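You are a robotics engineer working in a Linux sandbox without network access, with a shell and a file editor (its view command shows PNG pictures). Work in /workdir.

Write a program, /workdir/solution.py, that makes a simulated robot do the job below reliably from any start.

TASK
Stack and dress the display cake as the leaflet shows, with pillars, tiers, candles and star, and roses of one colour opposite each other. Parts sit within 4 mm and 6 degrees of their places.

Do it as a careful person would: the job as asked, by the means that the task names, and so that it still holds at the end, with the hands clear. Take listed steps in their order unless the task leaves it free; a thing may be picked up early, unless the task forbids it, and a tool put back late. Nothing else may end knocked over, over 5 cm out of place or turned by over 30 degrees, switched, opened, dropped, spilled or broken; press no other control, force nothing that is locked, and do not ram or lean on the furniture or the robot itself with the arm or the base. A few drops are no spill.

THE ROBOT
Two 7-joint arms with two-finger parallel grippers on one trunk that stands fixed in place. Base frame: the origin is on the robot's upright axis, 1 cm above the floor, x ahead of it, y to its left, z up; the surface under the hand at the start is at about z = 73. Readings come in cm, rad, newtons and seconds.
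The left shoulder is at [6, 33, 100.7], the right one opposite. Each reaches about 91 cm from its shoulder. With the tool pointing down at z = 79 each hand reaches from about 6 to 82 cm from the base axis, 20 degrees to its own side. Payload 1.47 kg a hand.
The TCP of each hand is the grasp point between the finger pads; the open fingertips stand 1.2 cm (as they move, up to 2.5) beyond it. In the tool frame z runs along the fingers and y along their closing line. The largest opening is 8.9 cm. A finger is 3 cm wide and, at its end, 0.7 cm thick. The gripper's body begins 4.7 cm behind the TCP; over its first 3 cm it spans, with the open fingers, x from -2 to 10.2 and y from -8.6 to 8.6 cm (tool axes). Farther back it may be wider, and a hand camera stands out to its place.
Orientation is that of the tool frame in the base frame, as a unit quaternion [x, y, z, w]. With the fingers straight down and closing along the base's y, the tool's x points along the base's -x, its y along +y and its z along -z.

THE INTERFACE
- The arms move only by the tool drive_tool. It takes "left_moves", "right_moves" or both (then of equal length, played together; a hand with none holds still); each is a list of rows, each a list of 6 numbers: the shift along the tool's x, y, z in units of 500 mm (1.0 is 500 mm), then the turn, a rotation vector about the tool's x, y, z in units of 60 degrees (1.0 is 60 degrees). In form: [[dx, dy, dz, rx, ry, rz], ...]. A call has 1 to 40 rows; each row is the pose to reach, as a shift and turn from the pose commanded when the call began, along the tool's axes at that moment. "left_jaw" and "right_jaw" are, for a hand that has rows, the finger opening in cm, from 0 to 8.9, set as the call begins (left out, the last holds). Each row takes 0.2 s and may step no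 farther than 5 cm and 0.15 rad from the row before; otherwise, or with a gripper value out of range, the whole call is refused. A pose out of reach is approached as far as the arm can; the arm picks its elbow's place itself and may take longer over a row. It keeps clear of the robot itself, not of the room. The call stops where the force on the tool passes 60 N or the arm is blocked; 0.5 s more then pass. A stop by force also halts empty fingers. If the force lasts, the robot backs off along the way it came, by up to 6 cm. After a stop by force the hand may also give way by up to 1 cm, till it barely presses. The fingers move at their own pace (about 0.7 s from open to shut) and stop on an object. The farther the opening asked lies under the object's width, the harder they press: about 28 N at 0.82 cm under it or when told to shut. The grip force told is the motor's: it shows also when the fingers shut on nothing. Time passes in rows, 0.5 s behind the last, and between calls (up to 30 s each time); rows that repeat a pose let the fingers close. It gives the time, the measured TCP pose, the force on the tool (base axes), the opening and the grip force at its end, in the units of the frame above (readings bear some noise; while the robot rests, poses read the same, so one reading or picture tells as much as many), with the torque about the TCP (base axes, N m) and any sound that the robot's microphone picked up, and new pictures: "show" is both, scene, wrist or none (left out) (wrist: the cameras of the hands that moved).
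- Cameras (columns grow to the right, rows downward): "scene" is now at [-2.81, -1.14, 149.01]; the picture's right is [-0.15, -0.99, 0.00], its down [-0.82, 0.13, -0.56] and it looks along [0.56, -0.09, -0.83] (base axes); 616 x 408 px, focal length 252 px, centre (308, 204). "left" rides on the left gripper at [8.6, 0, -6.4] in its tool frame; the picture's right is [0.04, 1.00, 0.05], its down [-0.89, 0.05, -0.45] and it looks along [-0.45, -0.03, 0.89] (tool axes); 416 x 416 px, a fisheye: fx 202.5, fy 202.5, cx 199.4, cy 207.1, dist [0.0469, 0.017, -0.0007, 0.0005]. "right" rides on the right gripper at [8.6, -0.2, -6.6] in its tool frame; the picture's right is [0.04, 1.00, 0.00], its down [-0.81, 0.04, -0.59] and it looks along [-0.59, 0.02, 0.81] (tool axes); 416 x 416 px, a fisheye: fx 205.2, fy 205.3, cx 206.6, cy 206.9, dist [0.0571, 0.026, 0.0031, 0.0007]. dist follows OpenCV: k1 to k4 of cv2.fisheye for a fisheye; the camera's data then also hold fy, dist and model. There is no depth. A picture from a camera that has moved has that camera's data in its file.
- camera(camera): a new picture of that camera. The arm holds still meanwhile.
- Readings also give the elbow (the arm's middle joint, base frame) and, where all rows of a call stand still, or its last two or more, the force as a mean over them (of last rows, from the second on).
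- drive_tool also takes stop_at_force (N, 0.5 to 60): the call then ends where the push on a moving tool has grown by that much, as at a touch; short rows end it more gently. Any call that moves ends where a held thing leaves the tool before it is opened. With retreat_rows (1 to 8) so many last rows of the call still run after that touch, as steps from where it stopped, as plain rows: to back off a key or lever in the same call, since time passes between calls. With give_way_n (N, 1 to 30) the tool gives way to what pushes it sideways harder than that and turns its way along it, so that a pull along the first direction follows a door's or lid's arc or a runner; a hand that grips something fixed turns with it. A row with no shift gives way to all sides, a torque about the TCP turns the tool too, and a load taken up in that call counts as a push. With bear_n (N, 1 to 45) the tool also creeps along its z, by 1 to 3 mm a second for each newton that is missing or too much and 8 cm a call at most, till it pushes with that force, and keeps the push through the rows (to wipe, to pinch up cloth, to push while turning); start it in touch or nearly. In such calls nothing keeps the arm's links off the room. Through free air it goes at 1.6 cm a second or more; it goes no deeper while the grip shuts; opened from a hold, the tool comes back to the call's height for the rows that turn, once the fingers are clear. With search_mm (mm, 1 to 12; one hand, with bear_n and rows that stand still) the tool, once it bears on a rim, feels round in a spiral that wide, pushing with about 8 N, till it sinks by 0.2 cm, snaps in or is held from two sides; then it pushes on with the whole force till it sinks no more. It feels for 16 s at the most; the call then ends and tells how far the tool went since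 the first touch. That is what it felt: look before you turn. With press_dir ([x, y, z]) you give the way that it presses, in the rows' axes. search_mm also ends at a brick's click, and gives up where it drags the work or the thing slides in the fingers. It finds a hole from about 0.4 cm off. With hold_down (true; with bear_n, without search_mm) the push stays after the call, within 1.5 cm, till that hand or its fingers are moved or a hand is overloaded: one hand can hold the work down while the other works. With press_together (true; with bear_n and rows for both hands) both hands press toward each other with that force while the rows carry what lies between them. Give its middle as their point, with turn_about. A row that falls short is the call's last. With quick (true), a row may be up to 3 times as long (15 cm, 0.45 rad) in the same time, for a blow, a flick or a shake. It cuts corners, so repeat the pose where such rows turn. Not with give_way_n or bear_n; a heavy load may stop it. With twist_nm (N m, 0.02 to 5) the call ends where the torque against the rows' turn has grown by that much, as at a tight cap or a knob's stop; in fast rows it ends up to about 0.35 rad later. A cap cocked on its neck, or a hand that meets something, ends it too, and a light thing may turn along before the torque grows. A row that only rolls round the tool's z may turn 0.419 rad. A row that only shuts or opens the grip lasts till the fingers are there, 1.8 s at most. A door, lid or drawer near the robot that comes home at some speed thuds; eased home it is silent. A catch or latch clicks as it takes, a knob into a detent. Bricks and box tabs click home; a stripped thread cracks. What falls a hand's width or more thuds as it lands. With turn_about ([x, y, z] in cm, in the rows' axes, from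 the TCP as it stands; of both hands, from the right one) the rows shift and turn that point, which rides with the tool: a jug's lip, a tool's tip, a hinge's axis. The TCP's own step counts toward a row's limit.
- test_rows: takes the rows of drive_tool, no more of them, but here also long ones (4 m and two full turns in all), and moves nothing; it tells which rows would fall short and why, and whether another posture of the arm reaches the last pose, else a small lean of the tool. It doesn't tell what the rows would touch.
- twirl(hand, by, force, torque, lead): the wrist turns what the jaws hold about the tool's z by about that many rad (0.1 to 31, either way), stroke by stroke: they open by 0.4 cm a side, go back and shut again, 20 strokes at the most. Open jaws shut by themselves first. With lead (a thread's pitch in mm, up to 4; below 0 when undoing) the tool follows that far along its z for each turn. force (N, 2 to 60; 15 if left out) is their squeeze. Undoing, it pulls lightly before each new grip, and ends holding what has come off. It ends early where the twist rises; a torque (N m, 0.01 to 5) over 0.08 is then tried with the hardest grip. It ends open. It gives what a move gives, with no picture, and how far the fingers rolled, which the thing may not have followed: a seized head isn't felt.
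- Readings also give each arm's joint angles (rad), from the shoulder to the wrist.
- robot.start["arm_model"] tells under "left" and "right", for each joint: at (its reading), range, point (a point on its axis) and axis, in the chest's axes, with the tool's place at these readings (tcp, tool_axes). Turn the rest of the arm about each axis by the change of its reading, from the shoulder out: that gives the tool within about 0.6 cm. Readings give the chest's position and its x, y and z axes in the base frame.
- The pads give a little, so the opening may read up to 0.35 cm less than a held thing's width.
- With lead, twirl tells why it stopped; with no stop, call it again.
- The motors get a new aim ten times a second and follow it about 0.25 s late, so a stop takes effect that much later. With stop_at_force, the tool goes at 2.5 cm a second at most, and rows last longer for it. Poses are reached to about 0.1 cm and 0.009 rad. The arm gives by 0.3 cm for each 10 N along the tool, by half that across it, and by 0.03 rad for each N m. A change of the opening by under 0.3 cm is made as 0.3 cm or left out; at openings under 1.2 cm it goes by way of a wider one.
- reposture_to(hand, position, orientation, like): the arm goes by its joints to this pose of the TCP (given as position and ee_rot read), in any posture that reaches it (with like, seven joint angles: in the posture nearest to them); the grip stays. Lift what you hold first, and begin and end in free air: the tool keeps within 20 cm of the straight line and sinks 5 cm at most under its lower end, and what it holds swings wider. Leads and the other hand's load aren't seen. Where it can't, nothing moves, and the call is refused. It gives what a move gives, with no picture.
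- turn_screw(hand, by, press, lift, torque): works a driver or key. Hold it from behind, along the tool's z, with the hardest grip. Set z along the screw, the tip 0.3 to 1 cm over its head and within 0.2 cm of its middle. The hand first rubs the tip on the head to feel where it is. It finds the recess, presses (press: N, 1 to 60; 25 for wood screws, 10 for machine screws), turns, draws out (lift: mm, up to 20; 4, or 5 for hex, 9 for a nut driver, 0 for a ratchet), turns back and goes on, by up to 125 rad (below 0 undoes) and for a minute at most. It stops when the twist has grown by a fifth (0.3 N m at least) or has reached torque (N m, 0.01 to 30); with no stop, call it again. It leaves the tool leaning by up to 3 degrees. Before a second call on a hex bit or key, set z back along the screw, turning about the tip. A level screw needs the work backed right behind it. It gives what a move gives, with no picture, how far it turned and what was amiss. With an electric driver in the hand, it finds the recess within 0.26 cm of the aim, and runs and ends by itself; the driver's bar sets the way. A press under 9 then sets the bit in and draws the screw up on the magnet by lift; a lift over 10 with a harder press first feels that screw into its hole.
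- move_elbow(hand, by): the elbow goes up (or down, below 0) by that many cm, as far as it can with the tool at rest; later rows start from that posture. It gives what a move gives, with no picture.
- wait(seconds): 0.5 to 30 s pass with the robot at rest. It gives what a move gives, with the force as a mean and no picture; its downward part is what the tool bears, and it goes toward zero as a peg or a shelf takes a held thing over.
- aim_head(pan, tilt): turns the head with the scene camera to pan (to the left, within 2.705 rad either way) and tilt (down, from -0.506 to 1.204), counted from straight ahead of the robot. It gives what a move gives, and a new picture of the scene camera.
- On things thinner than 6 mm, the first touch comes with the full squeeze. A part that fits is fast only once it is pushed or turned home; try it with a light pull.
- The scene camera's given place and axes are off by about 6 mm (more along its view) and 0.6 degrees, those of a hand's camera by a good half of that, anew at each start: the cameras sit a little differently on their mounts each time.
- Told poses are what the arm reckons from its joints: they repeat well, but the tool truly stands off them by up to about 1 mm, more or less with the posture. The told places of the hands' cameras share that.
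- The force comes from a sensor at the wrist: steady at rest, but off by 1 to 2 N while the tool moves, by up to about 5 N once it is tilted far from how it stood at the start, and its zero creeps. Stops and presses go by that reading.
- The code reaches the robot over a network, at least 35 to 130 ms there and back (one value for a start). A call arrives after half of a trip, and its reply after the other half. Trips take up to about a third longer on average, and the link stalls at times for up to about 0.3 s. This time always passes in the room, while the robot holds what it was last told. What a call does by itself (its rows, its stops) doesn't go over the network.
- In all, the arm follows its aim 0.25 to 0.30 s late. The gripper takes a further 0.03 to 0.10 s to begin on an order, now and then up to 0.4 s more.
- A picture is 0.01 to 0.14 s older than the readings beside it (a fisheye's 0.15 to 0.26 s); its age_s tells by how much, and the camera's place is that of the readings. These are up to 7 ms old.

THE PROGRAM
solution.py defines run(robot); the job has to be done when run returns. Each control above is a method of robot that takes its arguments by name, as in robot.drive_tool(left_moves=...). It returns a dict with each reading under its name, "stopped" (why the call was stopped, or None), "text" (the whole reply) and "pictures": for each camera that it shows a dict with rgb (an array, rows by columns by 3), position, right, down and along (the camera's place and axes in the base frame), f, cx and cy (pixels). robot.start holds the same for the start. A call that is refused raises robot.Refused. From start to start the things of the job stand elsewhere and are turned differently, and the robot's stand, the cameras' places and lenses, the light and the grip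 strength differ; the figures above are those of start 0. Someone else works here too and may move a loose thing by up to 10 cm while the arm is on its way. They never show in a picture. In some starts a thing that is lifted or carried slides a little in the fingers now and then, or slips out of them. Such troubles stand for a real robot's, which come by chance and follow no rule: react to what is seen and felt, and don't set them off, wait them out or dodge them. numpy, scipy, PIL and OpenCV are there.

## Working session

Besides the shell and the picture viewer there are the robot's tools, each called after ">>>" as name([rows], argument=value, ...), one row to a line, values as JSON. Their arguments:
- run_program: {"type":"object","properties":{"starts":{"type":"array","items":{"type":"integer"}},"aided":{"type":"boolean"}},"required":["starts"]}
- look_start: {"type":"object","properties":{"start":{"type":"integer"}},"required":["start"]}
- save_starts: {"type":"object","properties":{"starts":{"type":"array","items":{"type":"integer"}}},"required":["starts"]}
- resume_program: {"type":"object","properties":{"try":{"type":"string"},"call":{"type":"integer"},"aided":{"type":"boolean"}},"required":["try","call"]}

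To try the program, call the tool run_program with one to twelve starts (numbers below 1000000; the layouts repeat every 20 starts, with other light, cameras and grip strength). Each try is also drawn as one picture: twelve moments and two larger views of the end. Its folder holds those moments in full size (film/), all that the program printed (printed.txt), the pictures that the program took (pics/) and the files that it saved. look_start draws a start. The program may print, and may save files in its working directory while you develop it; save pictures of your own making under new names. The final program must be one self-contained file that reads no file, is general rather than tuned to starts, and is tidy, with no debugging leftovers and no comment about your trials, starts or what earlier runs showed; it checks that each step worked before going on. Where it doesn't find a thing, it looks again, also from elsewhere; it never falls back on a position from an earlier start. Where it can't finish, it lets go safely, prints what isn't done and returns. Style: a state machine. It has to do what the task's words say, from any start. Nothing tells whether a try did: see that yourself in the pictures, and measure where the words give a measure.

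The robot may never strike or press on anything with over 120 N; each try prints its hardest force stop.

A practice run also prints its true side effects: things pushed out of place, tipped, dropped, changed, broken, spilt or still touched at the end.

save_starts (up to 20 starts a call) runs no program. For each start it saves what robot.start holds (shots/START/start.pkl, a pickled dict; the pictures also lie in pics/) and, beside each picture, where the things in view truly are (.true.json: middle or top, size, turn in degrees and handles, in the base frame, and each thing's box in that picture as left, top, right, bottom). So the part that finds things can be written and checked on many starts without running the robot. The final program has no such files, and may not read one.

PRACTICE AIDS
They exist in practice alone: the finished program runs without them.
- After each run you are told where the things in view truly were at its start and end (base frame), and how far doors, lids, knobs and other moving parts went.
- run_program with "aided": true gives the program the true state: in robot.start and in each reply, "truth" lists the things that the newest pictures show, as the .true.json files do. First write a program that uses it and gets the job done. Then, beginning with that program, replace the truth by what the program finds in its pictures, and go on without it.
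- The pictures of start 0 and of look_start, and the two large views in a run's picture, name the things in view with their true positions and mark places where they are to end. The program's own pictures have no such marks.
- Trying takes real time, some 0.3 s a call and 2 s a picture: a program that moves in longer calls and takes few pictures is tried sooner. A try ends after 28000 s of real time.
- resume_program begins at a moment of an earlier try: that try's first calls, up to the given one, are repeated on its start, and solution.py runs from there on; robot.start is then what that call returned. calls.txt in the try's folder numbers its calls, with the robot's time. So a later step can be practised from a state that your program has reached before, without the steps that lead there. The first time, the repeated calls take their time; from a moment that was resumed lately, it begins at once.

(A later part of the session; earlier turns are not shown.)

```bash
cd /workdir && cat src/30_scene.py src/40_arm.py
```

```text
# ------------------------------------------------------------------------------------- scene

TABLE_LEVEL = 73.5                          # roughly; it is measured
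WORK_CENTRE, WORK_REACH = (55, -8), 52      # the part of the table that is searched
CLUTTER = 10.0                              # how high the things on the table stand
SEEN = 0.4                                  # the share of its outline that tells a thing is there
HOLDERS = {"pillar": "pillar holder", "candle": "candle holder", "star": "candle holder"}


def calibrate(cake, views):
    """Set the hand cameras' mounts and colour gains from their views of the bottom tier's holes.

    Gives the pose of the tier's foot and the scale of the kit.
    """
    shape = cake.shape
    views = [view for view in views if Outline(shape, cake.pose, view, []).on_hole.sum() > shape.on_hole.sum() / 2]
    foot = scan(shape, shift(*grid(span(1.5, 0.5), span(1.5, 0.5), span(1.5, 0.5))) @ cake.pose, views, [], 0.5)
    foot = hole_turn(shape, fit(shape, foot, views, [], np.array([1, 1, 1, 0, 0, 0])), views, [])
    deck = foot @ shift(z=shape.deck)
    cameras = list({view.camera.name: view.camera for view in views}.values())
    seen = []
    for view in views:
        where = scan(shape, shift(*grid(span(0.8, 0.2), span(0.8, 0.2))) @ foot, [view], [], 0.2)
        where = fit(shape, where, [view], [], np.array([0.5, 0.5, 0.5, 0.01, 0.01, 0.03]), deck)
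        for outline in outlines(shape, where, [view], []):
            outline.match(where, 1.5)
            outline.trust *= outline.on_hole
            seen.append(outline)

    def errors(trial):
        turning, growth, own = trial[0], trial[1], trial[2:].reshape(len(cameras), 9)
        sized = turn("z", turning) @ np.diag([1 + growth] * 3 + [1]) @ shift(z=-shape.deck)
        result = [own[:, :3].ravel() / 0.4, own[:, 3:6].ravel() / 0.01]
        for camera, values in zip(cameras, own):
            camera.mount = twist(values[:6])
            place = shift(*values[6:]) @ deck @ sized
            result += [outline.misfit(place) for outline in seen if outline.view.camera is camera]
        return np.concatenate(result)

    best = least_squares(errors, np.zeros(2 + 9 * len(cameras)), method="lm")
    if best.cost > 0.15 * sum(outline.trust.sum() for outline in seen):
        raise Trouble("the views of the bottom tier do not agree")
    scale = shape.scale * (1 + best.x[1])
    deck = shift(*best.x[2:].reshape(-1, 9)[:, 6:].mean(0)) @ deck @ turn("z", best.x[0])
    return deck @ shift(z=-KINDS[shape.name].deck * scale), scale


def balance(cake, views):
    """Take out each camera's colour cast, by the icing on the bottom tier."""
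    spots = apply(cake.pose, np.vstack([ring(radius * cake.shape.scale, 24, cake.shape.deck) for radius in (2, 5.5)]))
    for camera in {view.camera.name: view.camera for view in views}.values():
        camera.gains = np.ones(3)
        colours = np.vstack([view.sample(view.project(spots)[None])[0][view.shows(view.project(spots))]
                             for view in views if view.camera is camera])
        if len(colours) > 20:
            unclipped = colours[colours.max(1) <= max(0.9, np.percentile(colours.max(1), 15))]
            gains = np.array(ICING) / np.median(unit(unclipped), 0)
            camera.gains = gains / gains.mean()


def find_cake(views):
    """The bottom tier, roughly, from afar."""
    offsets, options = shift(*grid(span(3, 0.6), span(1.8, 0.6), span(1.8, 0.6))), []
    nominal = Shape("bottom tier", 1.0)
    for x, y, _ in blobs("cream", nominal.girth, TABLE_LEVEL + nominal.deck, views, WORK_CENTRE, WORK_REACH)[:4]:
        balance(Thing(nominal, shift(x, y, TABLE_LEVEL)), views)
        for scale in 1 + span(0.08, 0.04):
            shape = Shape(nominal.name, scale)
            where = scan(shape, offsets @ shift(x, y, TABLE_LEVEL), views, [], 0.5)
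            where = fit(shape, where, views, [], np.array([1, 1, 0.7, 0, 0, 0]))
            options.append((agreement(shape, where[None], views, [], 0.5)[0], Thing(shape, where)))
    return best_of(options, 0.35, "the bottom tier")


def find_leaflet(poses, views, cake, slack):
    """The leaflet, of whatever width, near one of the poses."""
    options = []
    for width in np.arange(37, 49, 2.5 * slack):
        card = Leaflet(width)
        where = fit(card, scan(card, poses, views, [cake], slack), views, [cake], np.array([1, 1, 0.3, 0, 0.01, 0.05]))
        options.append((agreement(card, where[None], views, [cake], slack / 2)[0], Thing(card, where)))
    return best_of(options, 0.35, "the leaflet")


def read_leaflet(leaflet, views, blockers):
    """The roses that the plan has left and right, in line with the star, and the other ones."""
    spots, hues = apply(leaflet.pose, leaflet.shape.roses), [[], []]
    for view in views:
        pixels = view.project(spots)
        seen = view.shows(pixels) & (unit(view.eye - spots) @ leaflet.pose[:3, :3] @ leaflet.shape.front > 0.3)
        for blocker in blockers:
            seen &= ~blocker.hides(spots.reshape(-1, 3), view.eye).reshape(seen.shape)
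        redness = np.log(view.sample(pixels) + 0.02) @ (1, -2, 1)
        for i in range(4):
            hues[i % 2].extend(redness[i, seen[i]])
    difference = np.median(hues[0]) - np.median(hues[1]) if all(hues) else 0
    if abs(difference) < 0.15:
        raise Trouble("the leaflet's plan cannot be read")
    return ("red rose", "yellow rose") if difference > 0 else ("yellow rose", "red rose")


def find_wall(views, level):
    """A frame on the table's right edge, where the wall begins; its y points into the room."""
    y, angle = grid(np.arange(-70, -42, 0.4), span(15, 1))
    frames = shift(WORK_CENTRE[0], y, level) @ turn("z", angle)
    line, score = span(24, 1)[:, None] * (1, 0, 0), 0.0
    for view in views:
        table, wall = (view.project(apply(frames, line + (0, aside, 0))) for aside in (1.5, -3))
        rise = np.log((view.sample(wall)[..., 2] + 0.04) / (view.sample(table)[..., 2] + 0.04))
        score += (rise.clip(-0.8, 0.8) * view.shows(table) * view.shows(wall)).mean(1)
    return frames[np.argmax(score + 0.01 * y)]


def best_of(options, least, what):
    score, best = max(options, key=lambda option: option[0], default=(0, None))
    if score < least:
        raise Trouble(f"{what} is not to be seen")
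    return best


class Scene:
    """What is known of the table: the kit's things, and the fixtures to keep clear of."""

    def __init__(self, shoulders):
        self.level, self.things, self.shapes = TABLE_LEVEL, [], {}
        self.cake = self.leaflet = self.wall = None
        self.known_to = -100.0          # left of this y the table may bear things that are not listed
        self.trunk = [Thing(Solid((0, 0, 9, 0, z - 6)), shift(x, y)) for x, y, z in shoulders]

    @property
    def fixtures(self):
        result = self.trunk + [Thing(Solid((200, 200, 0, 0, self.level)), shift()),
                               Thing(Solid((200, 100, 0, 0, self.level + CLUTTER)), shift(y=self.known_to + 100))]
        if self.leaflet:
            rear, = apply(inv(self.wall) @ self.leaflet.pose, self.leaflet.shape.extent[None] * (1, 0.5, 0))
            result += [self.leaflet, Thing(Solid((200, 50, 0, 0, 300)), self.wall @ shift(y=-50, z=-100)),
                       Thing(Solid((50, 200, 0, 0, 300)), self.wall @ shift(rear[0] + 50, z=-100))]
        return result

    def others(self, *left_out):
        return [thing for thing in self.things if thing not in left_out]

    def of_kind(self, name):
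        return [thing for thing in self.things if thing.shape.name == name]

    def missing(self):
        return [name for name, kind in KINDS.items() if len(self.of_kind(name)) < kind.count]

    def outline_room(self, views):
        """Find the bottom tier, the leaflet and the wall from afar."""
        cake = find_cake(views)
        balance(cake, views)
        x, y, angle = grid(np.arange(10, 38), np.arange(-42, -5), span(18, 3))
        self.leaflet = find_leaflet(shift(*cake.pose[:3, 3]) @ shift(x, y, LEAFLET_FOOT) @ turn("z", angle),
                                    views, cake, 0.7)
        self.cake, self.things, self.level = cake, [cake], cake.pose[2, 3]
        self.wall = find_wall(views, self.level)

    def measure(self, views):
        """From close views of the bottom tier: the cameras, the kit's scale and the table's level."""
        balance(self.cake, views)
        for _ in range(2):
            where, scale = calibrate(self.cake, views)
            self.shapes = {name: Shape(name, scale) for name in KINDS}
            self.cake.shape, self.cake.local, self.level = self.shapes["bottom tier"], where, where[2, 3]
        x, y, angle = grid(span(3, 0.5), span(3, 0.5), span(3, 1.5))
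        poses = shift(x, y, self.level + LEAFLET_FOOT - self.leaflet.pose[2, 3]) @ self.leaflet.pose @ turn("z", angle)
        self.leaflet = find_leaflet(poses, views, self.cake, 0.4)

    def vacant(self, points, room):
        """Which points have that much room from every known thing."""
        return np.min([thing.distance(points) for thing in self.things + [self.leaflet]], 0) > room

    def standing(self, shape, views):
        """Sightings (score, pose, carrier) of a shape that stands on the table."""
        spots = blobs(shape.paint, shape.girth, self.level + shape.body, views, WORK_CENTRE, WORK_REACH)
        for x, y, _ in spots[self.vacant(spots, 0.8 * shape.girth)][:6]:
            where = shift(x, y, self.level)
            if not shape.block.any():
                where, _ = located(shape, where, views, self.things, 0.4 * shape.girth)
            where, score = located(shape, turned_to_fit(shape, where, views, self.things), views, self.things, 0.5)
            yield score, where, None

    def slotted(self, shape, views):
        """Sightings of a shape that stands in a hole of its holder."""
        for holder in self.of_kind(HOLDERS[shape.name]):
            for centre, _ in holder.shape.holes:
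                where = holder.pose @ shift(*centre) @ shift(z=-shape.peg)
                if self.vacant(Thing(shape, where).middle[None], 1.0)[0]:
                    where, score = located(shape, turned_to_fit(shape, where, views, self.things), views, self.things, 0)
                    yield score, where, holder

    def take_stock(self, views):
        """Add to the list whichever of the missing things the views show."""
        for name in sorted(self.missing(), key=lambda name: -self.shapes[name].girth):
            shape = self.shapes[name]
            sightings = list(self.slotted(shape, views) if name in HOLDERS else self.standing(shape, views))
            for score, where, carrier in sorted(sightings, key=lambda sighting: -sighting[0]):
                thing = Thing(shape, where)
                if score > SEEN and name in self.missing() and self.vacant(thing.middle[None], 0.5 * shape.girth)[0]:
                    thing.put(where, carrier)
                    self.things.append(thing)
        if not self.missing():
            self.known_to = max(self.known_to, *(thing.middle[1] + thing.shape.girth + 2 for thing in self.things))

    def forget(self, thing):
        for rider in [each for each in self.things if each.carrier is thing]:
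            self.forget(rider)
        self.things.remove(thing)

    def track(self, thing, views):
        """Bring a thing's pose up to date; false if the views do not show it where it was."""
        where, score = located(thing.shape, thing.pose, views, self.others(thing), 0.5)
        if score > SEEN:
            thing.put(where, thing.carrier)
        return score > SEEN

    def align(self, view, thing):
        """Shift a view's eye so that it shows a thing where it is known to be."""
        where = fit(thing.shape, thing.pose, [view], self.others(thing), np.array([0.1, 0.1, 0.01, 0, 0, 0]), view.frame)
        view.told = thing.pose @ inv(where) @ view.told


# -------------------------------------------------------------------------------------- arms

def fingertip(gap):
    """How far the fingertips stand beyond the TCP at this opening."""
    return np.interp(gap, (0, 1.5, 3, 5, 7, WIDE_OPEN), (2.5, 2.55, 2.5, 2.3, 1.9, 1.25))


def hand_balls(gap):
    """The gripper and its camera as balls (x, y, z, radius) in the tool frame."""
    tip, inner = fingertip(gap), gap / 2
    root = np.array([0, inner + 1.5, tip - 4.8, 1.6])
    knuckle = np.array([0, 3.8 + 0.38 * gap, -4.1 - 0.27 * gap, 1.4])
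    finger = np.array([(x, inner + 0.35, tip - 0.35, 0.38) for x in (-1.15, -0.4, 0.4, 1.15)]
                      + [(x, inner + 0.68, tip - back, 0.72) for x in span(0.8, 0.8) for back in (1.5, 2.6, 3.7)]
                      + [root, (root + knuckle) / 2, knuckle])
    body = [(0, y, -7.3, 3.0) for y in span(2.9, 2.9)] + [(0, y, -11.5, 3.9) for y in (-2, 2)]
    body += [(0, 0, -16, 4.7), (0, 0, -20.5, 4.7), (9.2, 0, -8.3, 2.4), (6, 0, -10.7, 1.8), (-4.2, 0, -10.2, 2.7)]
    return np.vstack([finger, finger * (1, -1, 1, 1), body])


def hand_hulls(gap):
    """Convex sets of points (tool frame) that between them cover the gripper."""
    tip, inner = fingertip(gap), gap / 2
    finger = [((-1.7, 1.7), (inner - 0.12, inner + 1.0), (tip - 1, tip + 0.2)),
              ((-1.7, 1.7), (inner - 0.12, inner + 1.7), (tip - 4.2, tip - 0.6)),
              ((-1.8, 1.8), (inner, inner + 3.0), (tip - 6.5, tip - 3.2)),
              ((-1.8, 1.8), (0.5 + 0.35 * gap, 5.4 + 0.35 * gap), (-8, tip - 5.9))]
    boxes = [np.stack(grid(*(np.linspace(*ends, 5) for ends in box)), 1)
             for box in finger + [((-2.6, 2.6), (-5.4, 5.4), (-8, -4.7))]]
    return boxes + [box * (1, -1, 1) for box in boxes[:-1]]


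class Link:
    """The robot's controls, and its newest readings."""

    def __init__(self, robot):
        self.robot, self.reading = robot, dict(robot.start)

    def call(self, control, **arguments):
        try:
            reply = getattr(self.robot, control)(**arguments)
        except self.robot.Refused as refusal:
            raise Trouble(f"{control} was refused: {refusal}") from refusal
        self.reading.update(reply)
        return reply

    def look(self, camera):
        return View(self.call("camera", camera=camera.name)["pictures"][camera.name], camera)


class Arm:
    """One arm: its kinematics, its bulk, its moves and its camera."""

    def __init__(self, link, side):
        self.link, self.side = link, side
        model = link.reading["arm_model"][side]
        chest = pose(link.reading["chest position"], np.transpose(link.reading["chest axes"]))
        self.rest, self.limits = np.array(model["at"]), np.transpose(model["range"])
        self.pivots = apply(chest, np.array(model["point"]))
        self.axes = unit(np.array(model["axis"]) @ chest[:3, :3].T)
        self.rest_tool = chest @ pose(model["tcp"], np.transpose(model["tool_axes"]))
        self.camera = Camera(side, np.eye(4), np.ones(3))
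        self.load, self.commanded = None, self.pose

    @property
    def pose(self):
        return pose(self.read("position"), Rotation.from_quat(self.read("ee_rot")).as_matrix())

    def read(self, name):
        return np.array(self.link.reading[f"{self.side}_{name}"], float)

    def forward(self, joints):
        """The tool's pose, and each joint's pivot and axis, for many postures."""
        frames, pivots, axes = shift(np.zeros(len(joints))), [], []
        for pivot, axis, angles in zip(self.pivots, self.axes, (joints - self.rest).T):
            pivots.append(frames[:, :3, :3] @ pivot + frames[:, :3, 3])
            axes.append(frames[:, :3, :3] @ axis)
            frames[:, :3, :3] = frames[:, :3, :3] @ Rotation.from_rotvec(angles[:, None] * axis).as_matrix()
            frames[:, :3, 3] = pivots[-1] - frames[:, :3, :3] @ pivot
        return frames @ self.rest_tool, np.stack(pivots, 1), np.stack(axes, 1)

    def solve(self, targets):
        """Postures for many tool poses, and the strain of each (infinite if it is out of reach).

        The first joint is fixed so that the elbow stays up and, on the right, away from the wall.
        """
        x, y, _ = (targets[:, :3, 3] - 25 * targets[:, :3, 2] - self.pivots[0]).T
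        bearing, sign = np.arctan2(y, x), np.sign(self.axes[0, 2])
        swing = bearing
        if self.side == "right":
            far = np.clip((np.hypot(x, y) - 45) / 15, 0, 1)
            swing = (1 - far) * (np.minimum(bearing, 0) - 0.25) + far * np.maximum(bearing, 0.1)
        yaw = np.arctan2(-targets[:, 0, 1] - targets[:, 1, 0], targets[:, 1, 1] - targets[:, 0, 0])
        joints = np.stack(np.broadcast_arrays(sign * swing, 0.2, sign * (bearing - swing), 1.8, 0, 1.0,
                                              sign * (bearing - yaw) + np.pi), 1)
        for _ in range(25):
            tools, pivots, axes = self.forward(joints)
            slopes = np.concatenate([np.cross(axes, tools[:, None, :3, 3] - pivots), 30 * axes], 2)[:, 1:]
            error = np.hstack([(targets - tools)[:, :3, 3], 30 * rotation_vector(targets @ inv(tools))])
            step = (slopes @ np.linalg.solve(slopes.transpose(0, 2, 1) @ slopes + np.eye(6), error[..., None]))[..., 0]
            joints[:, 1:] += step * np.minimum(1, 0.3 / (np.abs(step).max(1, keepdims=True) + 1e-9))
        joints[:, 4:] = wrapped(joints[:, 4:], 2 * np.pi)
        slack = np.minimum(joints - self.limits[0], self.limits[1] - joints).min(1)
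        length = norm(self.pivots[3] - self.pivots[1]) + norm(self.pivots[5] - self.pivots[3])
        spare = length - norm(pivots[:, 5] - pivots[:, 1], axis=1)
        strain = sum(3 * np.maximum(1 - share, 0) for share in (slack / 0.4, spare / 3, np.abs(joints[:, 5]) / 0.3))
        return joints, np.where((norm(error, axis=1) < 0.1) & (slack > 0.12) & (spare > 0.8), strain, np.inf)

    def arm_balls(self, joints):
        """The links from the upper arm to the wrist as balls, for many postures."""
        _, pivots, axes = self.forward(joints)
        shoulder, upper, elbow, wrist, flange = (pivots[:, i] for i in (1, 2, 3, 5, 6))
        forearm = axes[:, 4] * np.sign((axes[:, 4] * (elbow - wrist)).sum(1, keepdims=True))
        behind = axes[:, 6] * (axes[:, 6] * (wrist - flange)).sum(1, keepdims=True)
        centres = [(shoulder + upper) / 2, upper, elbow - 5.5 * axes[:, 3], elbow + 3 * axes[:, 3], flange + behind,
                   wrist - 4 * axes[:, 5], wrist + 4 * axes[:, 5], *(wrist + way * forearm for way in (8, 16, 24))]
        return np.stack(centres, 1), np.full(len(centres), 5.3)

    def balls(self, joints, gap):
        """Centres and radii of the balls of arm, hand and load, for many postures."""
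        hand = hand_balls(gap)
        if self.load:
            skin = self.load.shape.points[np.linspace(0, len(self.load.shape.points) - 1, 89).astype(int)]
            hand = np.vstack([hand, np.c_[apply(self.load.local, skin), np.full(len(skin), 0.2)]])
        centres, radii = self.arm_balls(joints)
        return np.hstack([centres, apply(self.forward(joints)[0], hand[:, :3])]), np.r_[radii, hand[:, 3]]

    def distance(self, points):
        """How far the points lie outside the room that this arm needs as it stands."""
        centres, radii = self.balls(self.read("joint angles")[None], self.read("finger_gap"))
        gaps = [norm(points - centre, axis=-1) - radius for centre, radius in zip(centres[0], radii) if radius > 1.5]
        return np.min(gaps, 0) - 2.5

    def drive(self, rows, jaw=None, **options):
        """Play rows; gives why the call was stopped, or None."""
        if jaw is not None:
            options[f"{self.side}_jaw"] = float(np.clip(jaw, 0, WIDE_OPEN))
        return self.link.call("drive_tool", **{f"{self.side}_moves": rows.tolist()}, **options)["stopped"]

    def glide(self, target, speed=8.0, **options):
        """Go straight to a pose, at about so many cm a second; gives why it was stopped, or None."""
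        change = inv(self.commanded) @ target
        way, turning = change[:3, 3], rotation_vector(change)
        count = int(np.clip(np.ceil(max(norm(way) / (0.2 * speed), norm(turning) / 0.1)), 1, 39))
        shares = np.minimum(np.arange(1, count + 2) / count, 1)
        return self.arrive(target, self.drive(shares[:, None] * np.r_[way / 50, turning / np.radians(60)], **options))

    def arrive(self, target, stopped):
        """Keep track of the pose from which the next rows count."""
        self.commanded = self.pose if stopped or norm((target - self.pose)[:3, 3]) > 0.5 else target
        return stopped

    def set_jaw(self, opening):
        self.drive(np.zeros((2, 6)), opening)

    def swing(self, target, joints):
        """Go to a pose by the joints; gives why the call was stopped, or None."""
        orientation = Rotation.from_matrix(target[:3, :3]).as_quat().tolist()
        reply = self.link.call("reposture_to", hand=self.side, position=target[:3, 3].tolist(),
                               orientation=orientation, like=joints.tolist())
        return self.arrive(target, reply["stopped"])

    def holds(self, shape):
        return self.read("finger_force") > 1.2 and -0.45 < self.read("finger_gap") - shape.width < 0.45

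    def cover(self, view):
        """Mark what this hand hides in a view."""
        for hull in hand_hulls(self.read("finger_gap")):
            view.cover(apply(self.pose, hull))
        return view

    def look(self):
        """A picture from the hand's camera, once the arm has come to rest."""
        self.drive(np.zeros((2, 6)))
        return self.cover(self.link.look(self.camera))
```

```bash
cd /workdir && cat src/50_plan.py src/60_job.py
```

```text
# ---------------------------------------------------------------------------------- planning

STAND_OFF = 7.0     # how far behind a grip the hand looks at the part
HOVER = 1.6         # how far over its seat a part's foot is aimed


def crowding(centres, radii, obstacles, margin=0.0):
    """For each set of balls a cost that grows as it nears the obstacles; infinite if it touches."""
    cost = np.zeros(len(centres))
    for obstacle in obstacles:
        free = ((obstacle.distance(centres) - 1.15 * radii - 0.05 - margin) / (0.6 + 0.7 * radii)).min(1)
        cost += np.where(free < 0, np.inf, 10 * np.maximum(1 - free, 0) ** 2)
    return cost


def opening_for(shape):
    return shape.width + 1.6


def grip_on(shape, pitch, offset, bite):
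    """The tool's pose in the part's frame: tipped about the closing line, off the pads' middle by
    offset, and with the fingertips that far (bite) beyond the point that they take."""
    return shift(z=shape.grip) @ turn("y", -pitch) @ DOWNWARD @ shift(offset, 0, bite - fingertip(shape.width))


def grips_for(part):
    """Grips on a part as (cost, tool's pose in the part's frame), the best first."""
    shape, options = part.shape, []
    lying = lean(part.pose) > 25
    for pitch, offset in itertools.product(span(90 if lying else 45, 15), (0, 0.7, -0.7)):
        cost = abs(pitch) / 12 + 2 * (pitch < 0) + 4 * abs(offset)
        sine, cosine = np.sin(np.radians(pitch)), np.cos(np.radians(pitch))
        if lying:
            options += [(cost + 5 * (1.5 - bite), grip_on(shape, pitch, offset, bite))
                        for bite in (1.5, 1.1, 0.8, 0.55, 0.35, 0.2)]
        elif not offset or shape.name == "candle":
            bite = (shape.grip - shape.tips - 1.3 * abs(sine) + offset * sine) / cosine
            if bite > 0.4:
                options.append((cost, grip_on(shape, pitch, offset, bite)))
    return sorted(options, key=lambda option: option[0])


class Planner:
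    """Chooses hands, grips and ways that keep clear of everything in the scene."""

    def __init__(self, arms, scene):
        self.arms, self.scene = arms, scene

    def other(self, arm):
        return next(each for each in self.arms if each is not arm)

    def obstacles(self, *left_out):
        return [thing for thing in self.scene.things + self.scene.fixtures if thing not in left_out]

    @staticmethod
    def hand_cost(tools, gap, obstacles):
        """The cost of each row of tool poses (rows, steps, 4, 4) for the hand alone."""
        balls = hand_balls(gap)
        centres = apply(tools, balls[:, :3]).reshape(len(tools), -1, 3)
        return crowding(centres, np.tile(balls[:, 3], tools.shape[1]), obstacles)

    @staticmethod
    def arm_cost(arm, tools, cost, obstacles):
        """Adds to each row's finite cost what its worst pose costs the arm."""
        cost, open_rows = cost.copy(), np.isfinite(cost)
        if open_rows.any():
            joints, strain = arm.solve(tools[open_rows].reshape(-1, 4, 4))
            strain += crowding(*arm.arm_balls(joints), obstacles)
            cost[open_rows] += strain.reshape(-1, tools.shape[1]).max(1)
        return cost

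    def stance_costs(self, arms, tools, gap, lift, obstacles):
        """For each arm, the cost of working at each tool pose, with the ways up and back from it."""
        steps = np.stack([tools, tools @ shift(z=-STAND_OFF), shift(z=lift) @ tools,
                          tools @ shift(z=-1.5), tools @ shift(z=-4), shift(z=lift / 2) @ tools], 1)
        cost = np.where(tools[:, 2, 2] < 0.05, 0.5 * (1 + tools[:, 0, 0]), np.inf)
        open_rows = np.isfinite(cost)
        if open_rows.any():
            cost[open_rows] += self.hand_cost(steps[open_rows], gap, obstacles)
        return [self.arm_cost(arm, steps[:, :3], cost, obstacles) for arm in arms]

    def hover_height(self, part, seat):
        """How far over its seat the part hangs free of its neighbours."""
        heights = part.shape.peg + HOVER + np.arange(8.0)
        skin = apply(shift(z=heights) @ seat.pose, part.shape.points[::7])
        free = np.min([thing.distance(skin).min(1) for thing in self.obstacles(part)], 0)
        return heights[np.argmax(free > 1.0)]

    def choose_grip(self, part, seat):
        """The best (cost, arm, tool's pose in the part's frame) to take the part to its seat."""
        shape, obstacles = part.shape, self.obstacles(part)
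        angles = np.arange(0, 360, 180 if shape.name == "star" else 15)
        matching = (angles[:, None] - angles) % (shape.period or 15) == 0
        spins, hover, best = turn("z", angles), self.hover_height(part, seat), (np.inf, None, None)
        for cost, grip in grips_for(part):
            if cost + 1 > best[0]:
                break
            tools = part.pose @ spins @ grip
            level = np.abs(tools[:, 2, 1]) < 0.2
            takes = self.stance_costs(self.arms, tools[level], opening_for(shape), shape.peg + 1.5, obstacles)
            if not np.isfinite(takes).any():
                continue
            gives = self.stance_costs(self.arms, seat.pose @ shift(z=shape.drop) @ spins @ grip, shape.width + 1, hover,
                                      obstacles)
            for arm, take, give in zip(self.arms, takes, gives):
                total = cost + take + np.where(matching, give, np.inf).min(1)[level]
                total += 0.03 * abs(part.middle[1] - arm.pivots[0, 1])
                if total.min() < best[0]:
                    best = (total.min(), arm, spins[level][total.argmin()] @ grip)
        return best

    def choose_spin(self, arm, seat):
        """The turn about its seat's axis in which the held part is best put in."""
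        part = arm.load
        spins = turn("z", np.arange(0, 360, part.shape.period or 5))
        tools = seat.pose @ shift(z=part.shape.drop) @ spins @ inv(part.local)
        cost, = self.stance_costs([arm], tools, part.shape.width + 1, self.hover_height(part, seat),
                                  self.obstacles(part))
        cost += 0.4 * norm(rotation_vector(inv(arm.pose) @ tools), axis=1)
        if not np.isfinite(cost.min()):
            raise Trouble(f"no room to put the {part.shape.name} in")
        return spins[cost.argmin()]

    def viewpoints(self, arm, point, aims):
        """Tool poses, turned unlike each other, that have the point at these places in the tool frame."""
        ahead, aside, spin = grid((-15, 0, 15, 30, 45), span(22, 22), np.arange(0, 360, 30))
        turned = shift(*point) @ turn("x", aside) @ turn("y", -ahead) @ turn("z", spin) @ DOWNWARD
        chosen, novelty = [], np.full(len(turned), 3.0)
        for aim in aims:
            tools = turned @ inv(shift(*aim))
            joints, cost = arm.solve(tools)
            cost += crowding(*arm.balls(joints, WIDE_OPEN), self.obstacles() + [self.other(arm)], 1.5)
            cost += np.hypot(ahead, aside) / 20 + 0.5 * tools[:, 0, 0] - 5 * novelty
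            pick = np.argmin(cost)
            if np.isfinite(cost[pick]):
                chosen.append((joints[pick, 6], tools[pick]))
                novelty = np.minimum(novelty, norm(turned - turned[pick], axis=1) @ (1, 0, 1.5, 0))
        return [tool for _, tool in sorted(chosen, key=lambda choice: choice[0])]

    def route(self, arm, goal):
        """Poses and postures that lead to the goal over what stands between, no higher than need be."""
        obstacles = self.obstacles(arm.load) + [self.other(arm)]
        here, gap, best = arm.pose, arm.read("finger_gap"), (np.inf, None)
        lowest = min(here[2, 3], goal[2, 3])
        for rise, pull in itertools.product(np.arange(0, 44, 4), (0, 0.12, 0.25)):
            detour = 0.2 * rise + 15 * pull
            if detour > best[0]:
                continue
            stops = [shift(*(pull * (arm.pivots[0] - end[:3, 3])[:2]), max(lowest + rise - end[2, 3], 0)) @ end
                     for end in (here, goal) if pull or lowest + rise > end[2, 3] + 1]
            stops = np.array(stops + [goal])
            joints, strain = arm.solve(stops)
            if not np.isfinite(strain[:-1]).all():
                continue
            postures = np.vstack([arm.read("joint angles"), joints])
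            path = np.vstack([np.linspace(a, b, 3 + int(np.abs((b - a) * (30, 30, 30, 30, 20, 20, 8)).max()))
                              for a, b in zip(postures, postures[1:])])
            centres, radii = arm.balls(path, gap)
            free = np.array([(obstacle.distance(centres) - radii).min(1) for obstacle in obstacles])
            wanted = np.minimum(np.minimum(free[:, 0], free[:, -1]), 2.5) - 0.1
            short = np.maximum(wanted - free.min(1), 0)
            if (short <= np.maximum(0.5 * wanted, 0.1)).all() and detour + 5 * short.sum() < best[0]:
                best = (detour + 5 * short.sum(), list(zip(stops, joints)))
        if best[1] is None:
            raise Trouble(f"no clear way for the {arm.side} hand")
        return best[1]

    def travel(self, arm, goal):
        for stop, joints in self.route(arm, goal):
            try:
                stopped = arm.swing(stop, joints)
            except Trouble:
                stopped = arm.glide(stop, 15.0)
            if stopped:
                raise Trouble(f"the {arm.side} arm was stopped: {stopped}")
        if norm((goal - arm.pose)[:3, 3]) > 1:
            raise Trouble(f"the {arm.side} hand fell short")

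    def park(self, arm):
        """Take the hand to its own side, from where its camera overlooks the table."""
        x, y, z = arm.pivots[0]
        goal = shift(x + 24, y + 3, z + 7) @ turn("z", -30 * np.sign(y)) @ DOWNWARD
        if norm((goal - arm.pose)[:3, 3]) > 1:
            self.travel(arm, goal)


# --------------------------------------------------------------------------------------- job

CALIBRATION_AIMS = ((3, 0, 7), (7, 6, 10), (3, 0, 8.5), (7, -6, 10), (-1, 0, 16), (12, 0, 14), (2, 0, 7.5))
TOUCH = 3.5         # N at which a move toward the cake or a part is stopped
IN_PLACE = 0.3      # how far from its seat a part may be seen and count as home


@dataclass(eq=False)
class Seat:
    """The place of one part on the cake, and the part once it is there."""
    step: int
    shape: Shape
    under: "Seat"
    local: np.ndarray
    part: Thing = None
    failures: int = 0

    @property
    def pose(self):
        return (self.under.part or self.under).pose @ self.local


def lay_out(cake, shapes, roses, angle):
    """The seats in the leaflet's order. The star and the first roses line up at the angle on the cake."""
    def in_hole(step, name, under, index):
        centre, _ = under.shape.holes[index]
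        return Seat(step, shapes[name], under, shift(*(centre - shapes[name].peg * UP)) @ turn("z", angle))

    bottom = Seat(1, cake.shape, None, None, cake)
    seats = [in_hole(2, roses[(index + angle // 90) % 2], bottom, index) for index in range(4)]
    seats += [in_hole(3, "pillar", bottom, index) for index in range(4, 8)]
    rise = seats[-1].local[2, 3] + shapes["pillar"].deck - shapes["middle tier"].peg
    middle = Seat(4, shapes["middle tier"], bottom, shift(z=rise))
    top = Seat(5, shapes["top tier"], middle, shift(z=middle.shape.deck))
    return seats + [middle, top, *(in_hole(6, "candle", middle, index) for index in range(4)), in_hole(7, "star", top, 0)]


class State(Enum):
    OVERVIEW = auto()
    SURVEY = auto()
    CHOOSE = auto()
    SEARCH = auto()
    LOCATE = auto()
    GRASP = auto()
    CARRY = auto()
    AIM = auto()
    INSERT = auto()
    RELEASE = auto()
    VERIFY = auto()
    INSPECT = auto()
    RECOVER = auto()
    GIVE_UP = auto()
    DONE = auto()


class Job:
    """The state machine. Each state is a method that does one step and gives the next state."""

    def __init__(self, robot):
        self.link = Link(robot)
        self.arms = [Arm(self.link, side) for side in ("left", "right")]
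        self.head = Camera("scene", np.eye(4), np.ones(3))
        self.scene = Scene([arm.pivots[1] for arm in self.arms])
        self.planner = Planner(self.arms, self.scene)
        self.seats, self.troubles = [], 0
        self.seat = self.part = self.arm = self.grip = self.spin = self.own_view = None

    def run(self):
        state = State.OVERVIEW
        while state is not State.DONE:
            state = self.step(state)

    def step(self, state):
        try:
            return getattr(self, state.name.lower())()
        except Trouble as trouble:
            print(f"{state.name.lower()}: {trouble}")
            self.troubles += 1
            return State.RECOVER if self.troubles < 6 else State.GIVE_UP

    def views_of(self, arm, point, aims):
        """Pictures of a point from those viewpoints that the hand can get to."""
        views = []
        for tool in self.planner.viewpoints(arm, point, aims):
            self.planner.travel(arm, tool)
            views.append(arm.look())
        return views

    def take_turn(self, arm):
        """Give this hand the room over the table."""
        self.planner.park(self.planner.other(arm))

    def table_views(self, arm):
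        """Pictures of this hand's side of the table."""
        x, y, _ = self.scene.cake.middle
        side = np.sign(arm.pivots[0, 1])
        spots = [(x + ahead, y - 4 + side * aside, self.scene.level) for ahead, aside in ((12, 26), (-3, 30), (-16, 20))]
        return [view for spot in spots for view in self.views_of(arm, spot, [(1, 0, 20)])]

    def overview(self):
        for arm in self.arms:
            self.planner.park(arm)
        self.link.call("aim_head", pan=-0.15, tilt=0.92)
        self.scene.outline_room([arm.look() for arm in self.arms] + [self.link.look(self.head)])
        return State.SURVEY

    def survey(self):
        scene, views = self.scene, []
        for arm in self.arms:
            self.take_turn(arm)
            views += self.views_of(arm, scene.cake.middle, CALIBRATION_AIMS) + self.table_views(arm)
        scene.measure(views)
        scene.take_stock(views)
        roses = read_leaflet(scene.leaflet, views, scene.things)
        across = 90 * round((90 - heading(scene.cake.pose)) / 90)
        self.seats = lay_out(scene.cake, scene.shapes, roses, across)
        return State.CHOOSE

    def choose(self):
        if self.scene.missing():
            return State.SEARCH
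        vacant = [seat for seat in self.seats if seat.part is None]
        if not vacant:
            return State.INSPECT
        seated = [seat.part for seat in self.seats]
        for seat in sorted((seat for seat in vacant if seat.step == vacant[0].step), key=lambda seat: -seat.pose[0, 3]):
            options = [(*self.planner.choose_grip(part, seat), part)
                       for part in self.scene.of_kind(seat.shape.name) if part not in seated]
            cost, self.arm, self.grip, self.part = min(options, key=lambda option: option[0])
            if np.isfinite(cost):
                self.seat = seat
                return State.LOCATE
        raise Trouble(f"no hand can bring the {vacant[0].shape.name} to its seat")

    def search(self):
        views = []
        for arm in self.arms:
            self.take_turn(arm)
            arm.set_jaw(WIDE_OPEN)
            views += self.views_of(arm, self.scene.cake.middle, [(2, 0, 18)] * 3) + self.table_views(arm)
        self.scene.take_stock(views)
        if self.scene.missing():
            self.troubles += 10
            raise Trouble(f"not found: {', '.join(self.scene.missing())}")
        return State.CHOOSE

    def locate(self):
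        arm, part = self.arm, self.part
        self.take_turn(arm)
        arm.set_jaw(opening_for(part.shape))
        self.planner.travel(arm, part.pose @ self.grip @ shift(z=-STAND_OFF))
        self.own_view = arm.look()
        self.confirm(part, [self.own_view])
        return State.GRASP

    def confirm(self, part, views):
        if not self.scene.track(part, views):
            self.scene.forget(part.carrier or part)
            raise Trouble(f"the {part.shape.name} is no longer where it was")

    def grasp(self):
        arm, part, shape = self.arm, self.part, self.part.shape
        arm.glide(part.pose @ self.grip @ shift(z=-STAND_OFF))
        if arm.glide(part.pose @ self.grip, 2.5, stop_at_force=2 * TOUCH):
            raise Trouble(f"the hand met something on its way to the {shape.name}")
        self.confirm(part, [arm.look()])
        arm.glide(part.pose @ self.grip, 1.0)
        arm.set_jaw(shape.width - shape.squeeze)
        if not arm.holds(shape):
            raise Trouble(f"the fingers missed the {shape.name}")
        arm.load = part
        part.put(part.pose, arm)
        self.own_view = arm.look()
        if arm.glide(shift(z=shape.peg + 1.5) @ arm.pose, 2.5, stop_at_force=15):
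            raise Trouble(f"the {shape.name} did not come up")
        return State.CARRY

    def tool_over_seat(self, height):
        return self.seat.pose @ shift(z=height) @ self.spin @ inv(self.part.local)

    def hover(self):
        return self.tool_over_seat(self.planner.hover_height(self.part, self.seat))

    def carry(self):
        self.spin = self.planner.choose_spin(self.arm, self.seat)
        self.planner.travel(self.arm, self.hover())
        return State.AIM

    def aim(self):
        arm, part, base = self.arm, self.part, self.seat.under.part
        self.own_view = arm.look()
        if not arm.holds(part.shape):
            raise Trouble(f"the {part.shape.name} has left the fingers")
        if not self.scene.track(base, [self.own_view]):
            raise Trouble(f"the {base.shape.name} is no longer where it was")
        where, score = held_pose(part, self.own_view, self.scene.others(part))
        self.checked = (part.pose, score)
        part.put(where, arm)
        return State.INSERT

    def insert(self):
        arm, part, shape = self.arm, self.part, self.part.shape
        arm.glide(self.hover(), 3.0)
        lowest = (apply(self.tool_over_seat(0), hand_balls(shape.width + 0.5)[:, :3])[:, 2] - 0.38).min()
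        drop = max(self.seat.pose[2, 3] + shape.peg + 0.15 - lowest, 0) if shape.drop else 0
        for height, speed in ((shape.peg + 0.35, 1.5), (shape.peg - 0.5, 0.3), (drop + 0.2, 1.0), (drop, 0.3)):
            if arm.glide(self.tool_over_seat(max(height, drop)), speed, stop_at_force=TOUCH):
                break
        height = (inv(self.seat.pose) @ part.pose)[2, 3]
        if height > max(shape.peg - 0.6, drop + 0.2):
            arm.glide(self.hover(), 3.0)
            self.seat.failures += 1
            print("miss", shape.name, round(height - shape.peg, 2))
            if self.seat.failures > 2:
                self.troubles += 10
                raise Trouble(f"the {shape.name} does not go in")
            return State.AIM
        return State.RELEASE

    def release(self):
        arm, part, seat = self.arm, self.part, self.seat
        arm.set_jaw(part.shape.width + 1)
        arm.load, seat.part = None, part
        part.put(seat.pose, seat.under.part)
        arm.glide(arm.pose @ shift(z=-STAND_OFF), 4.0)
        return State.VERIFY

    def verify(self):
        part = self.part
        view = self.arm.look()
        where, score = seated_pose(part, [view], self.scene.others(part))
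        self.checked = (where, score)
        return State.CHOOSE

    def inspect(self):
        for arm in self.arms:
            self.planner.park(arm)
        return State.DONE

    def recover(self):
        arm = self.arm
        if not self.seats:
            return State.OVERVIEW
        if arm and arm.load and arm.holds(arm.load.shape):
            return State.CARRY
        if arm and arm.load:
            self.scene.forget(arm.load)
            arm.load = None
        if arm:
            arm.set_jaw(opening_for(self.part.shape))
            arm.glide(arm.pose @ shift(z=-STAND_OFF), 4.0)
        return State.CHOOSE

    def give_up(self):
        print("Not done:", ", ".join(seat.shape.name for seat in self.seats if seat.part is None))
        return State.DONE


def run(robot):
    Job(robot).run()
```

```bash
cd /workdir && cat dev/harness.py dev/job_run.py dev/lab.py dev/tr.py dev/ov.py dev/ed.py dev/t18.py dev/fake.py; ls runs | tail -20
```

```text
# ================================================================= development harness
import pickle as _pickle, time as _time, traceback as _tb
NAMES = {'bottom cake tier': 'bottom tier', 'middle cake tier': 'middle tier', 'top cake tier': 'top tier', 'cake pillar': 'pillar',
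         'cake candle': 'candle', 'star topper': 'star', 'red sugar rose': 'red rose', 'yellow sugar rose': 'yellow rose',
         'pick holder': 'candle holder', 'pillar holder': 'pillar holder'}


class Proxy:
    def __init__(self, robot):
        self._r, self.start, self.Refused = robot, robot.start, robot.Refused
        self.log, self.tag, self.truth = [('start', '', {}, self._pack(robot.start))], '', []

    def _pack(self, reply):
        reply = dict(reply)
        if reply.get('pictures'):
            reply['pictures'] = {k: {**p, 'rgb': cv2.imencode('.png', p['rgb'])[1]} for k, p in reply['pictures'].items()}
        return reply

    def __getattr__(self, name):
        def call(**kw):
            try:
                reply = getattr(self._r, name)(**kw)
            except self._r.Refused as ex:
                self.log.append((name, self.tag, kw, {'refused': str(ex)}))
                raise
            self.log.append((name, self.tag, kw, self._pack(reply)))
            if reply.get('pictures') and 'truth' in reply:
                self.truth = reply['truth']
            return reply
        return call

    def note(self, what, value):
        self.log.append(('note', self.tag, what, value))

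    def save(self):
        _pickle.dump(self.log, open('log.pkl', 'wb'))


import copy as _copy


class DevJob(Job):
    def snapshot(self):
        sc = self.scene
        return dict(things=[(t.shape.name, t.pose.copy(), getattr(t.carrier, 'side', None)) for t in sc.things],
                    part=sc.things.index(self.part) if self.part in sc.things else None, arm=self.arm and self.arm.side,
                    seat=self.seat and self.seat.pose, scale=sc.cake and sc.cake.shape.scale, level=sc.level, grip=self.grip,
                    checked=getattr(self, 'checked', None), time=_time.time())

    def step(self, state):
        px = self.link.robot
        px.tag = state.name.lower() + ' ' + (self.part.shape.name if self.part else '')
        nxt = super().step(state)
        px.note('state', dict(self.snapshot(), state=state.name, next=nxt.name))
        if state is State.SURVEY:
            px.note('cams', {'v': {a.side: (a.camera.mount, a.camera.gains) for a in self.arms}})
        return nxt

    def search(self):
        px, sc = self.link.robot, self.scene
        views = []
        for arm in self.arms:
            self.take_turn(arm)
            arm.set_jaw(WIDE_OPEN)
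            views += self.views_of(arm, sc.cake.middle, [(2, 0, 24)] * 3) + self.table_views(arm)
        for arm in self.arms:
            self.planner.park(arm)
        self.link.look(self.head)
        for t in px.truth:
            n = NAMES.get(t['name'])
            if n in sc.missing() and all(norm(x.pose[:2, 3] - t['centre'][:2]) > 1 for x in sc.of_kind(n)):
                print('LOST', n, t['centre'], t['tilt'])
                if t['tilt'] > 10:
                    px.tag = 'close ' + n
                    arm = self.arms[int(t['centre'][1] < 0)]
                    self.views_of(arm, t['centre'], [(2, 0, 12)] * 4) or self.views_of(arm, t['centre'], [(2, 0, 20)] * 4)
                    object.__setattr__(KINDS[n], 'count', KINDS[n].count - 1)
                    self.seats.remove(self.seat)
        sc.take_stock(views)
        return State.GIVE_UP if sc.missing() else State.CHOOSE


def run(robot):
    px = Proxy(robot)
    try:
        DevJob(px).run()
    except Exception:
        print(_tb.format_exc()[-700:])
    px.save()
import glob, sys, time
import logs
exec(''.join(open(f).read() for f in sorted(glob.glob('/workdir/src/*.py'))))
exec(open('/workdir/dev/harness.py').read())
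np.set_printoptions(precision=2,suppress=True,linewidth=170)
def get(run):
    L=logs.load(run); cams={c:Camera(c,np.eye(4),np.ones(3)) for c in('scene','left','right')}; V=[]
    for i,tag,c,p,rd,tr in logs.shots(L):
        v=View(p,cams[c]); v.i,v.tag,v.rd,v.truth=i,tag,rd,tr
        v.tools={h:pose(rd[h+'_position'],Rotation.from_quat(rd[h+'_ee_rot']).as_matrix()) for h in('left','right')}
        if c!='scene':
            v.tool=v.tools[c]
            for hull in hand_hulls(rd[c+'_finger_gap']): v.cover(apply(v.tool,hull))
        V.append(v)
    for e in L:
        if e[0]=='note' and e[2]=='cams':
            for c,(m,g) in e[3]['v'].items(): cams[c].mount,cams[c].gains=m,g
    return L,V,cams
def truths(V):
    th={}
    for v in V:
        for t in v.truth or []:
            if t['name'] in NAMES: th[(t['name'],round(t['centre'][0]/2),round(t['centre'][1]/2))]=t
    return list(th.values())
def tpose(t): return shift(*t['centre'][:2],t['foot_top_z'][0])@turn('z',t['yaw'])
def overlay(v,items,size=400,blockers=(),crop=True,gam=0.7,mask=False):
    uv=[v.project(apply(P,Outline(sh,P,v,[b for b in blockers if norm(b.pose-P)>1e-6]).points)) for sh,P in items]; uv=np.vstack(uv) if uv else np.zeros((0,2))
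    if crop and len(uv): m=(uv.max(0)+uv.min(0))/2; w=(uv.max(0)-uv.min(0)).max()*.68+8
    else: m=np.array(v.rgb.shape[1::-1])/2; w=208
    k=size/2/w*(1 if v.fisheye is None else -1)
    src=v.rgb*v.camera.gains
    if mask: src=src+(1-v.usable[...,None])*np.array([0,0,.25])
    im=cv2.warpAffine(src[...,::-1].astype(np.float32),np.array([[k,0,size/2-k*m[0]],[0,k,size/2-k*m[1]]]),(size,size),flags=cv2.INTER_CUBIC)
    im=(255*im.clip(0,1)**gam).astype(np.uint8)
    for p in size/2+k*(uv-m):
        x,y=np.round(p).astype(int)
        if 0<=x<size and 0<=y<size: im[y:y+2,x:x+2]=(0,255,0)
    cv2.putText(im,f'{v.i} {v.tag}',(3,12),0,0.4,(0,255,255),1)
    return im
SURV=['007_start0']+[f'008_start{i}' for i in range(1,13)]+[f'009_start{i}' for i in range(13,18)]+['007_start18','009_start19']
def surveyed(run):
    import pickle
    S={**pickle.load(open('scenes0.pkl','rb')),**pickle.load(open('scenes1.pkl','rb'))}
    L,V,cams=get(run); sc,c2=S[run]
    for h in cams: cams[h].mount,cams[h].gains=c2[h].mount,c2[h].gains
    return sc,V
def state_at(L,i,after=True):
    rng=range(i,len(L)) if after else range(i,-1,-1)
    return next(L[j][3] for j in rng if L[j][0]=='note' and L[j][2]=='state')
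_SH={}
def things_of(st):
    k=st['scale']
    if k not in _SH: _SH[k]={n:Shape(n,k) for n in KINDS}
    T=[Thing(_SH[k][n],P) for n,P,c in st['things']]
    return T,(T[st['part']] if st['part'] is not None else None)
"tr.py run from to : compact trace"
from lab import *
L=logs.load(sys.argv[1]); a,b=int(sys.argv[2]),int(sys.argv[3]); pat=sys.argv[4] if len(sys.argv)>4 else ''
import re
for i,(n,tag,kw,r) in enumerate(L):
    if not a<=i<=b or not re.search(pat,tag): continue
    if n=='note':
        if kw=='state' and r['part'] is not None and r['state'] in('AIM','CROSS_CHECK','INSERT','VERIFY','GRASP','LOCATE','PRESS'):
            P=r['things'][r['part']][1]; print(i,r['state'],'->',r['next'],'part',P[:3,3],'lean',lean(P).round(1),'vs seat',(P-r['seat'])[:3,3])
        continue
    if 'refused' in r: print(i,tag,n,'REFUSED',r['refused'][:150]); continue
    if n=='camera': continue
    h=kw.get('hand') or ('left' if 'left_moves' in kw else 'right')
    print(i,tag[:14],n[:5],h[0],round(r['clock']),np.array(r[h+'_position']),'F',np.array(r.get(h+'_mean force') or r[h+'_contact_force']).round(1),'g',r[h+'_finger_gap'],r[h+'_finger_force'],(r['stopped'] or '')[:60])
"ov.py run[,run] regex cols size [margin]: overlays of the current part"
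from lab import *
import re
ims=[]
for run in sys.argv[1].split(','):
    L,V,cams=get(run)
    for v in V:
        if re.search(sys.argv[2],f'{v.i} {v.tag} {v.camera.name}'):
            st=state_at(L,v.i); T,p=things_of(st)
            if p is None: st=state_at(L,v.i,False); T,p=things_of(st)
            elif st['things'][st['part']][2]:
                j=max(j for j in range(v.i,[k for k,e in enumerate(L) if e[3] is st][0]) if L[j][0]!='note'); rd={}
                for e in L[:j+1]:
                    if e[0]!='note': rd.update(e[3])
                h=st['arm']; p.local=v.tools[h]@inv(pose(rd[h+'_position'],Rotation.from_quat(rd[h+'_ee_rot']).as_matrix()))@p.local
            ims.append(overlay(v,[(p.shape,p.pose)],int(sys.argv[4]),T,crop=len(sys.argv)<6))
logs.sheet(ims,int(sys.argv[3]))
def sub(f,a,b,n=1):
    p='/workdir/'+f; s=open(p).read()
    assert s.count(a)>=1,(f,a[:60]); assert n==0 or s.count(a)==n,(f,a[:60],s.count(a))
    open(p,'w').write(s.replace(a,b))
def cut(f,a,b,new=''):
    "replace from the start of a up to (not including) b; b None = end"
    p='/workdir/'+f; s=open(p).read(); i=s.index(a); j=len(s) if b is None else s.index(b,i+1)
    open(p,'w').write(s[:i]+new+s[j:])
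from lab import *
import cam
from fake import Fake
for k in range(int(sys.argv[1]),20,2):
    sc,V=surveyed(SURV[k]); job=Job(Fake(cam.start(k),None)); sc.trunk=job.scene.trunk; job.scene=job.planner.scene=sc; pl=job.planner
    for a in job.arms: pl.park(a)
    job.seats=lay_out(sc.cake,sc.shapes,('red rose','yellow rose'),90*round((90-heading(sc.cake.pose))/90)); out=f'{k}: '; t0=time.time()
    while any(s.part is None for s in job.seats):
        try:
            job.choose(); a,p=job.arm,job.part; c=pl.choose_grip(p,job.seat)[0]; job.take_turn(a); a.set_jaw(opening_for(p.shape))
            out+=f'{p.shape.name[0]}{a.side[0].upper()}{180-lean(job.grip):.0f}/{c:.0f} '
            pl.travel(a,p.pose@job.grip@shift(z=-STAND_OFF)); a.glide(p.pose@job.grip); a.set_jaw(p.shape.width); a.load=p; p.put(p.pose,a); a.glide(shift(z=p.shape.peg+1.5)@a.pose)
            job.carry(); a.glide(job.tool_over_seat(p.shape.drop)); job.release()
        except Trouble as e: out+=str(e); break
    print(out,round(time.time()-t0),flush=True)
import numpy as np, pickle
from scipy.spatial.transform import Rotation as Rot
import kin, cam
class Fake:
    class Refused(Exception): pass
    def __init__(s,st,truth):
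        s.start=dict(st); s.start['truth']=truth; s.state=dict(st); s.state.pop('pictures'); s.ch={h:kin.Chain(st,h) for h in('left','right')}; s.n=0; s.width={}; s.miny=0; s.verbose=False
    def setq(s,h,q):
        tp,tR,P,A=s.ch[h].fk(q); s.state[h+'_joint angles']=list(np.ravel(q)); s.state[h+'_position']=list(tp[0]); s.state[h+'_ee_rot']=list(Rot.from_matrix(tR[0]).as_quat()); s.state[h+'_elbow']=P[0,3]
        if h=='right': s.miny=min(s.miny,P[0,3,1])
    def reply(s): s.n+=1; return {**s.state,'stopped':None,'text':''}
    def reposture_to(s,hand,position,orientation,like):
        for q in np.linspace(s.state[hand+'_joint angles'],like,12): s.setq(hand,q)
        if s.verbose: print('  swing',hand,np.round(position,1),np.round(like,2))
        return s.reply()
    def drive_tool(s,**kw):
        for h in('left','right'):
            if h+'_moves' in kw:
                q=np.array([s.state[h+'_joint angles']]); tp,tR,_,_=s.ch[h].fk(q)
                for r in kw[h+'_moves']:
                    r=np.array(r); p=tp+tR[0]@r[:3]*50; R=tR@Rot.from_rotvec(r[3:]*np.pi/3).as_matrix()
                    for _ in range(2): q=q+s.ch[h].step(q,p,R)
                s.setq(h,q)
                if h+'_jaw' in kw:
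                    w=s.width.get(h,0); j=kw[h+'_jaw']; s.state[h+'_finger_gap']=max(j,w); s.state[h+'_finger_force']=20 if j<w else 0.1
        return s.reply()
    def camera(s,camera): return {'stopped':None,'pictures':{camera:s.start['pictures'][camera]}}
    def aim_head(s,**k): return {**s.reply(),'pictures':{'scene':s.start['pictures']['scene']}}
    def wait(s,**k): return s.reply()
008_start5
008_start6
008_start7
008_start8
008_start9
009_start13
009_start14
009_start15
009_start16
009_start17
009_start19
010_start11
010_start16
010_start3
011_start1
011_start2
011_start3
011_start4
011_start5
011_start7
```

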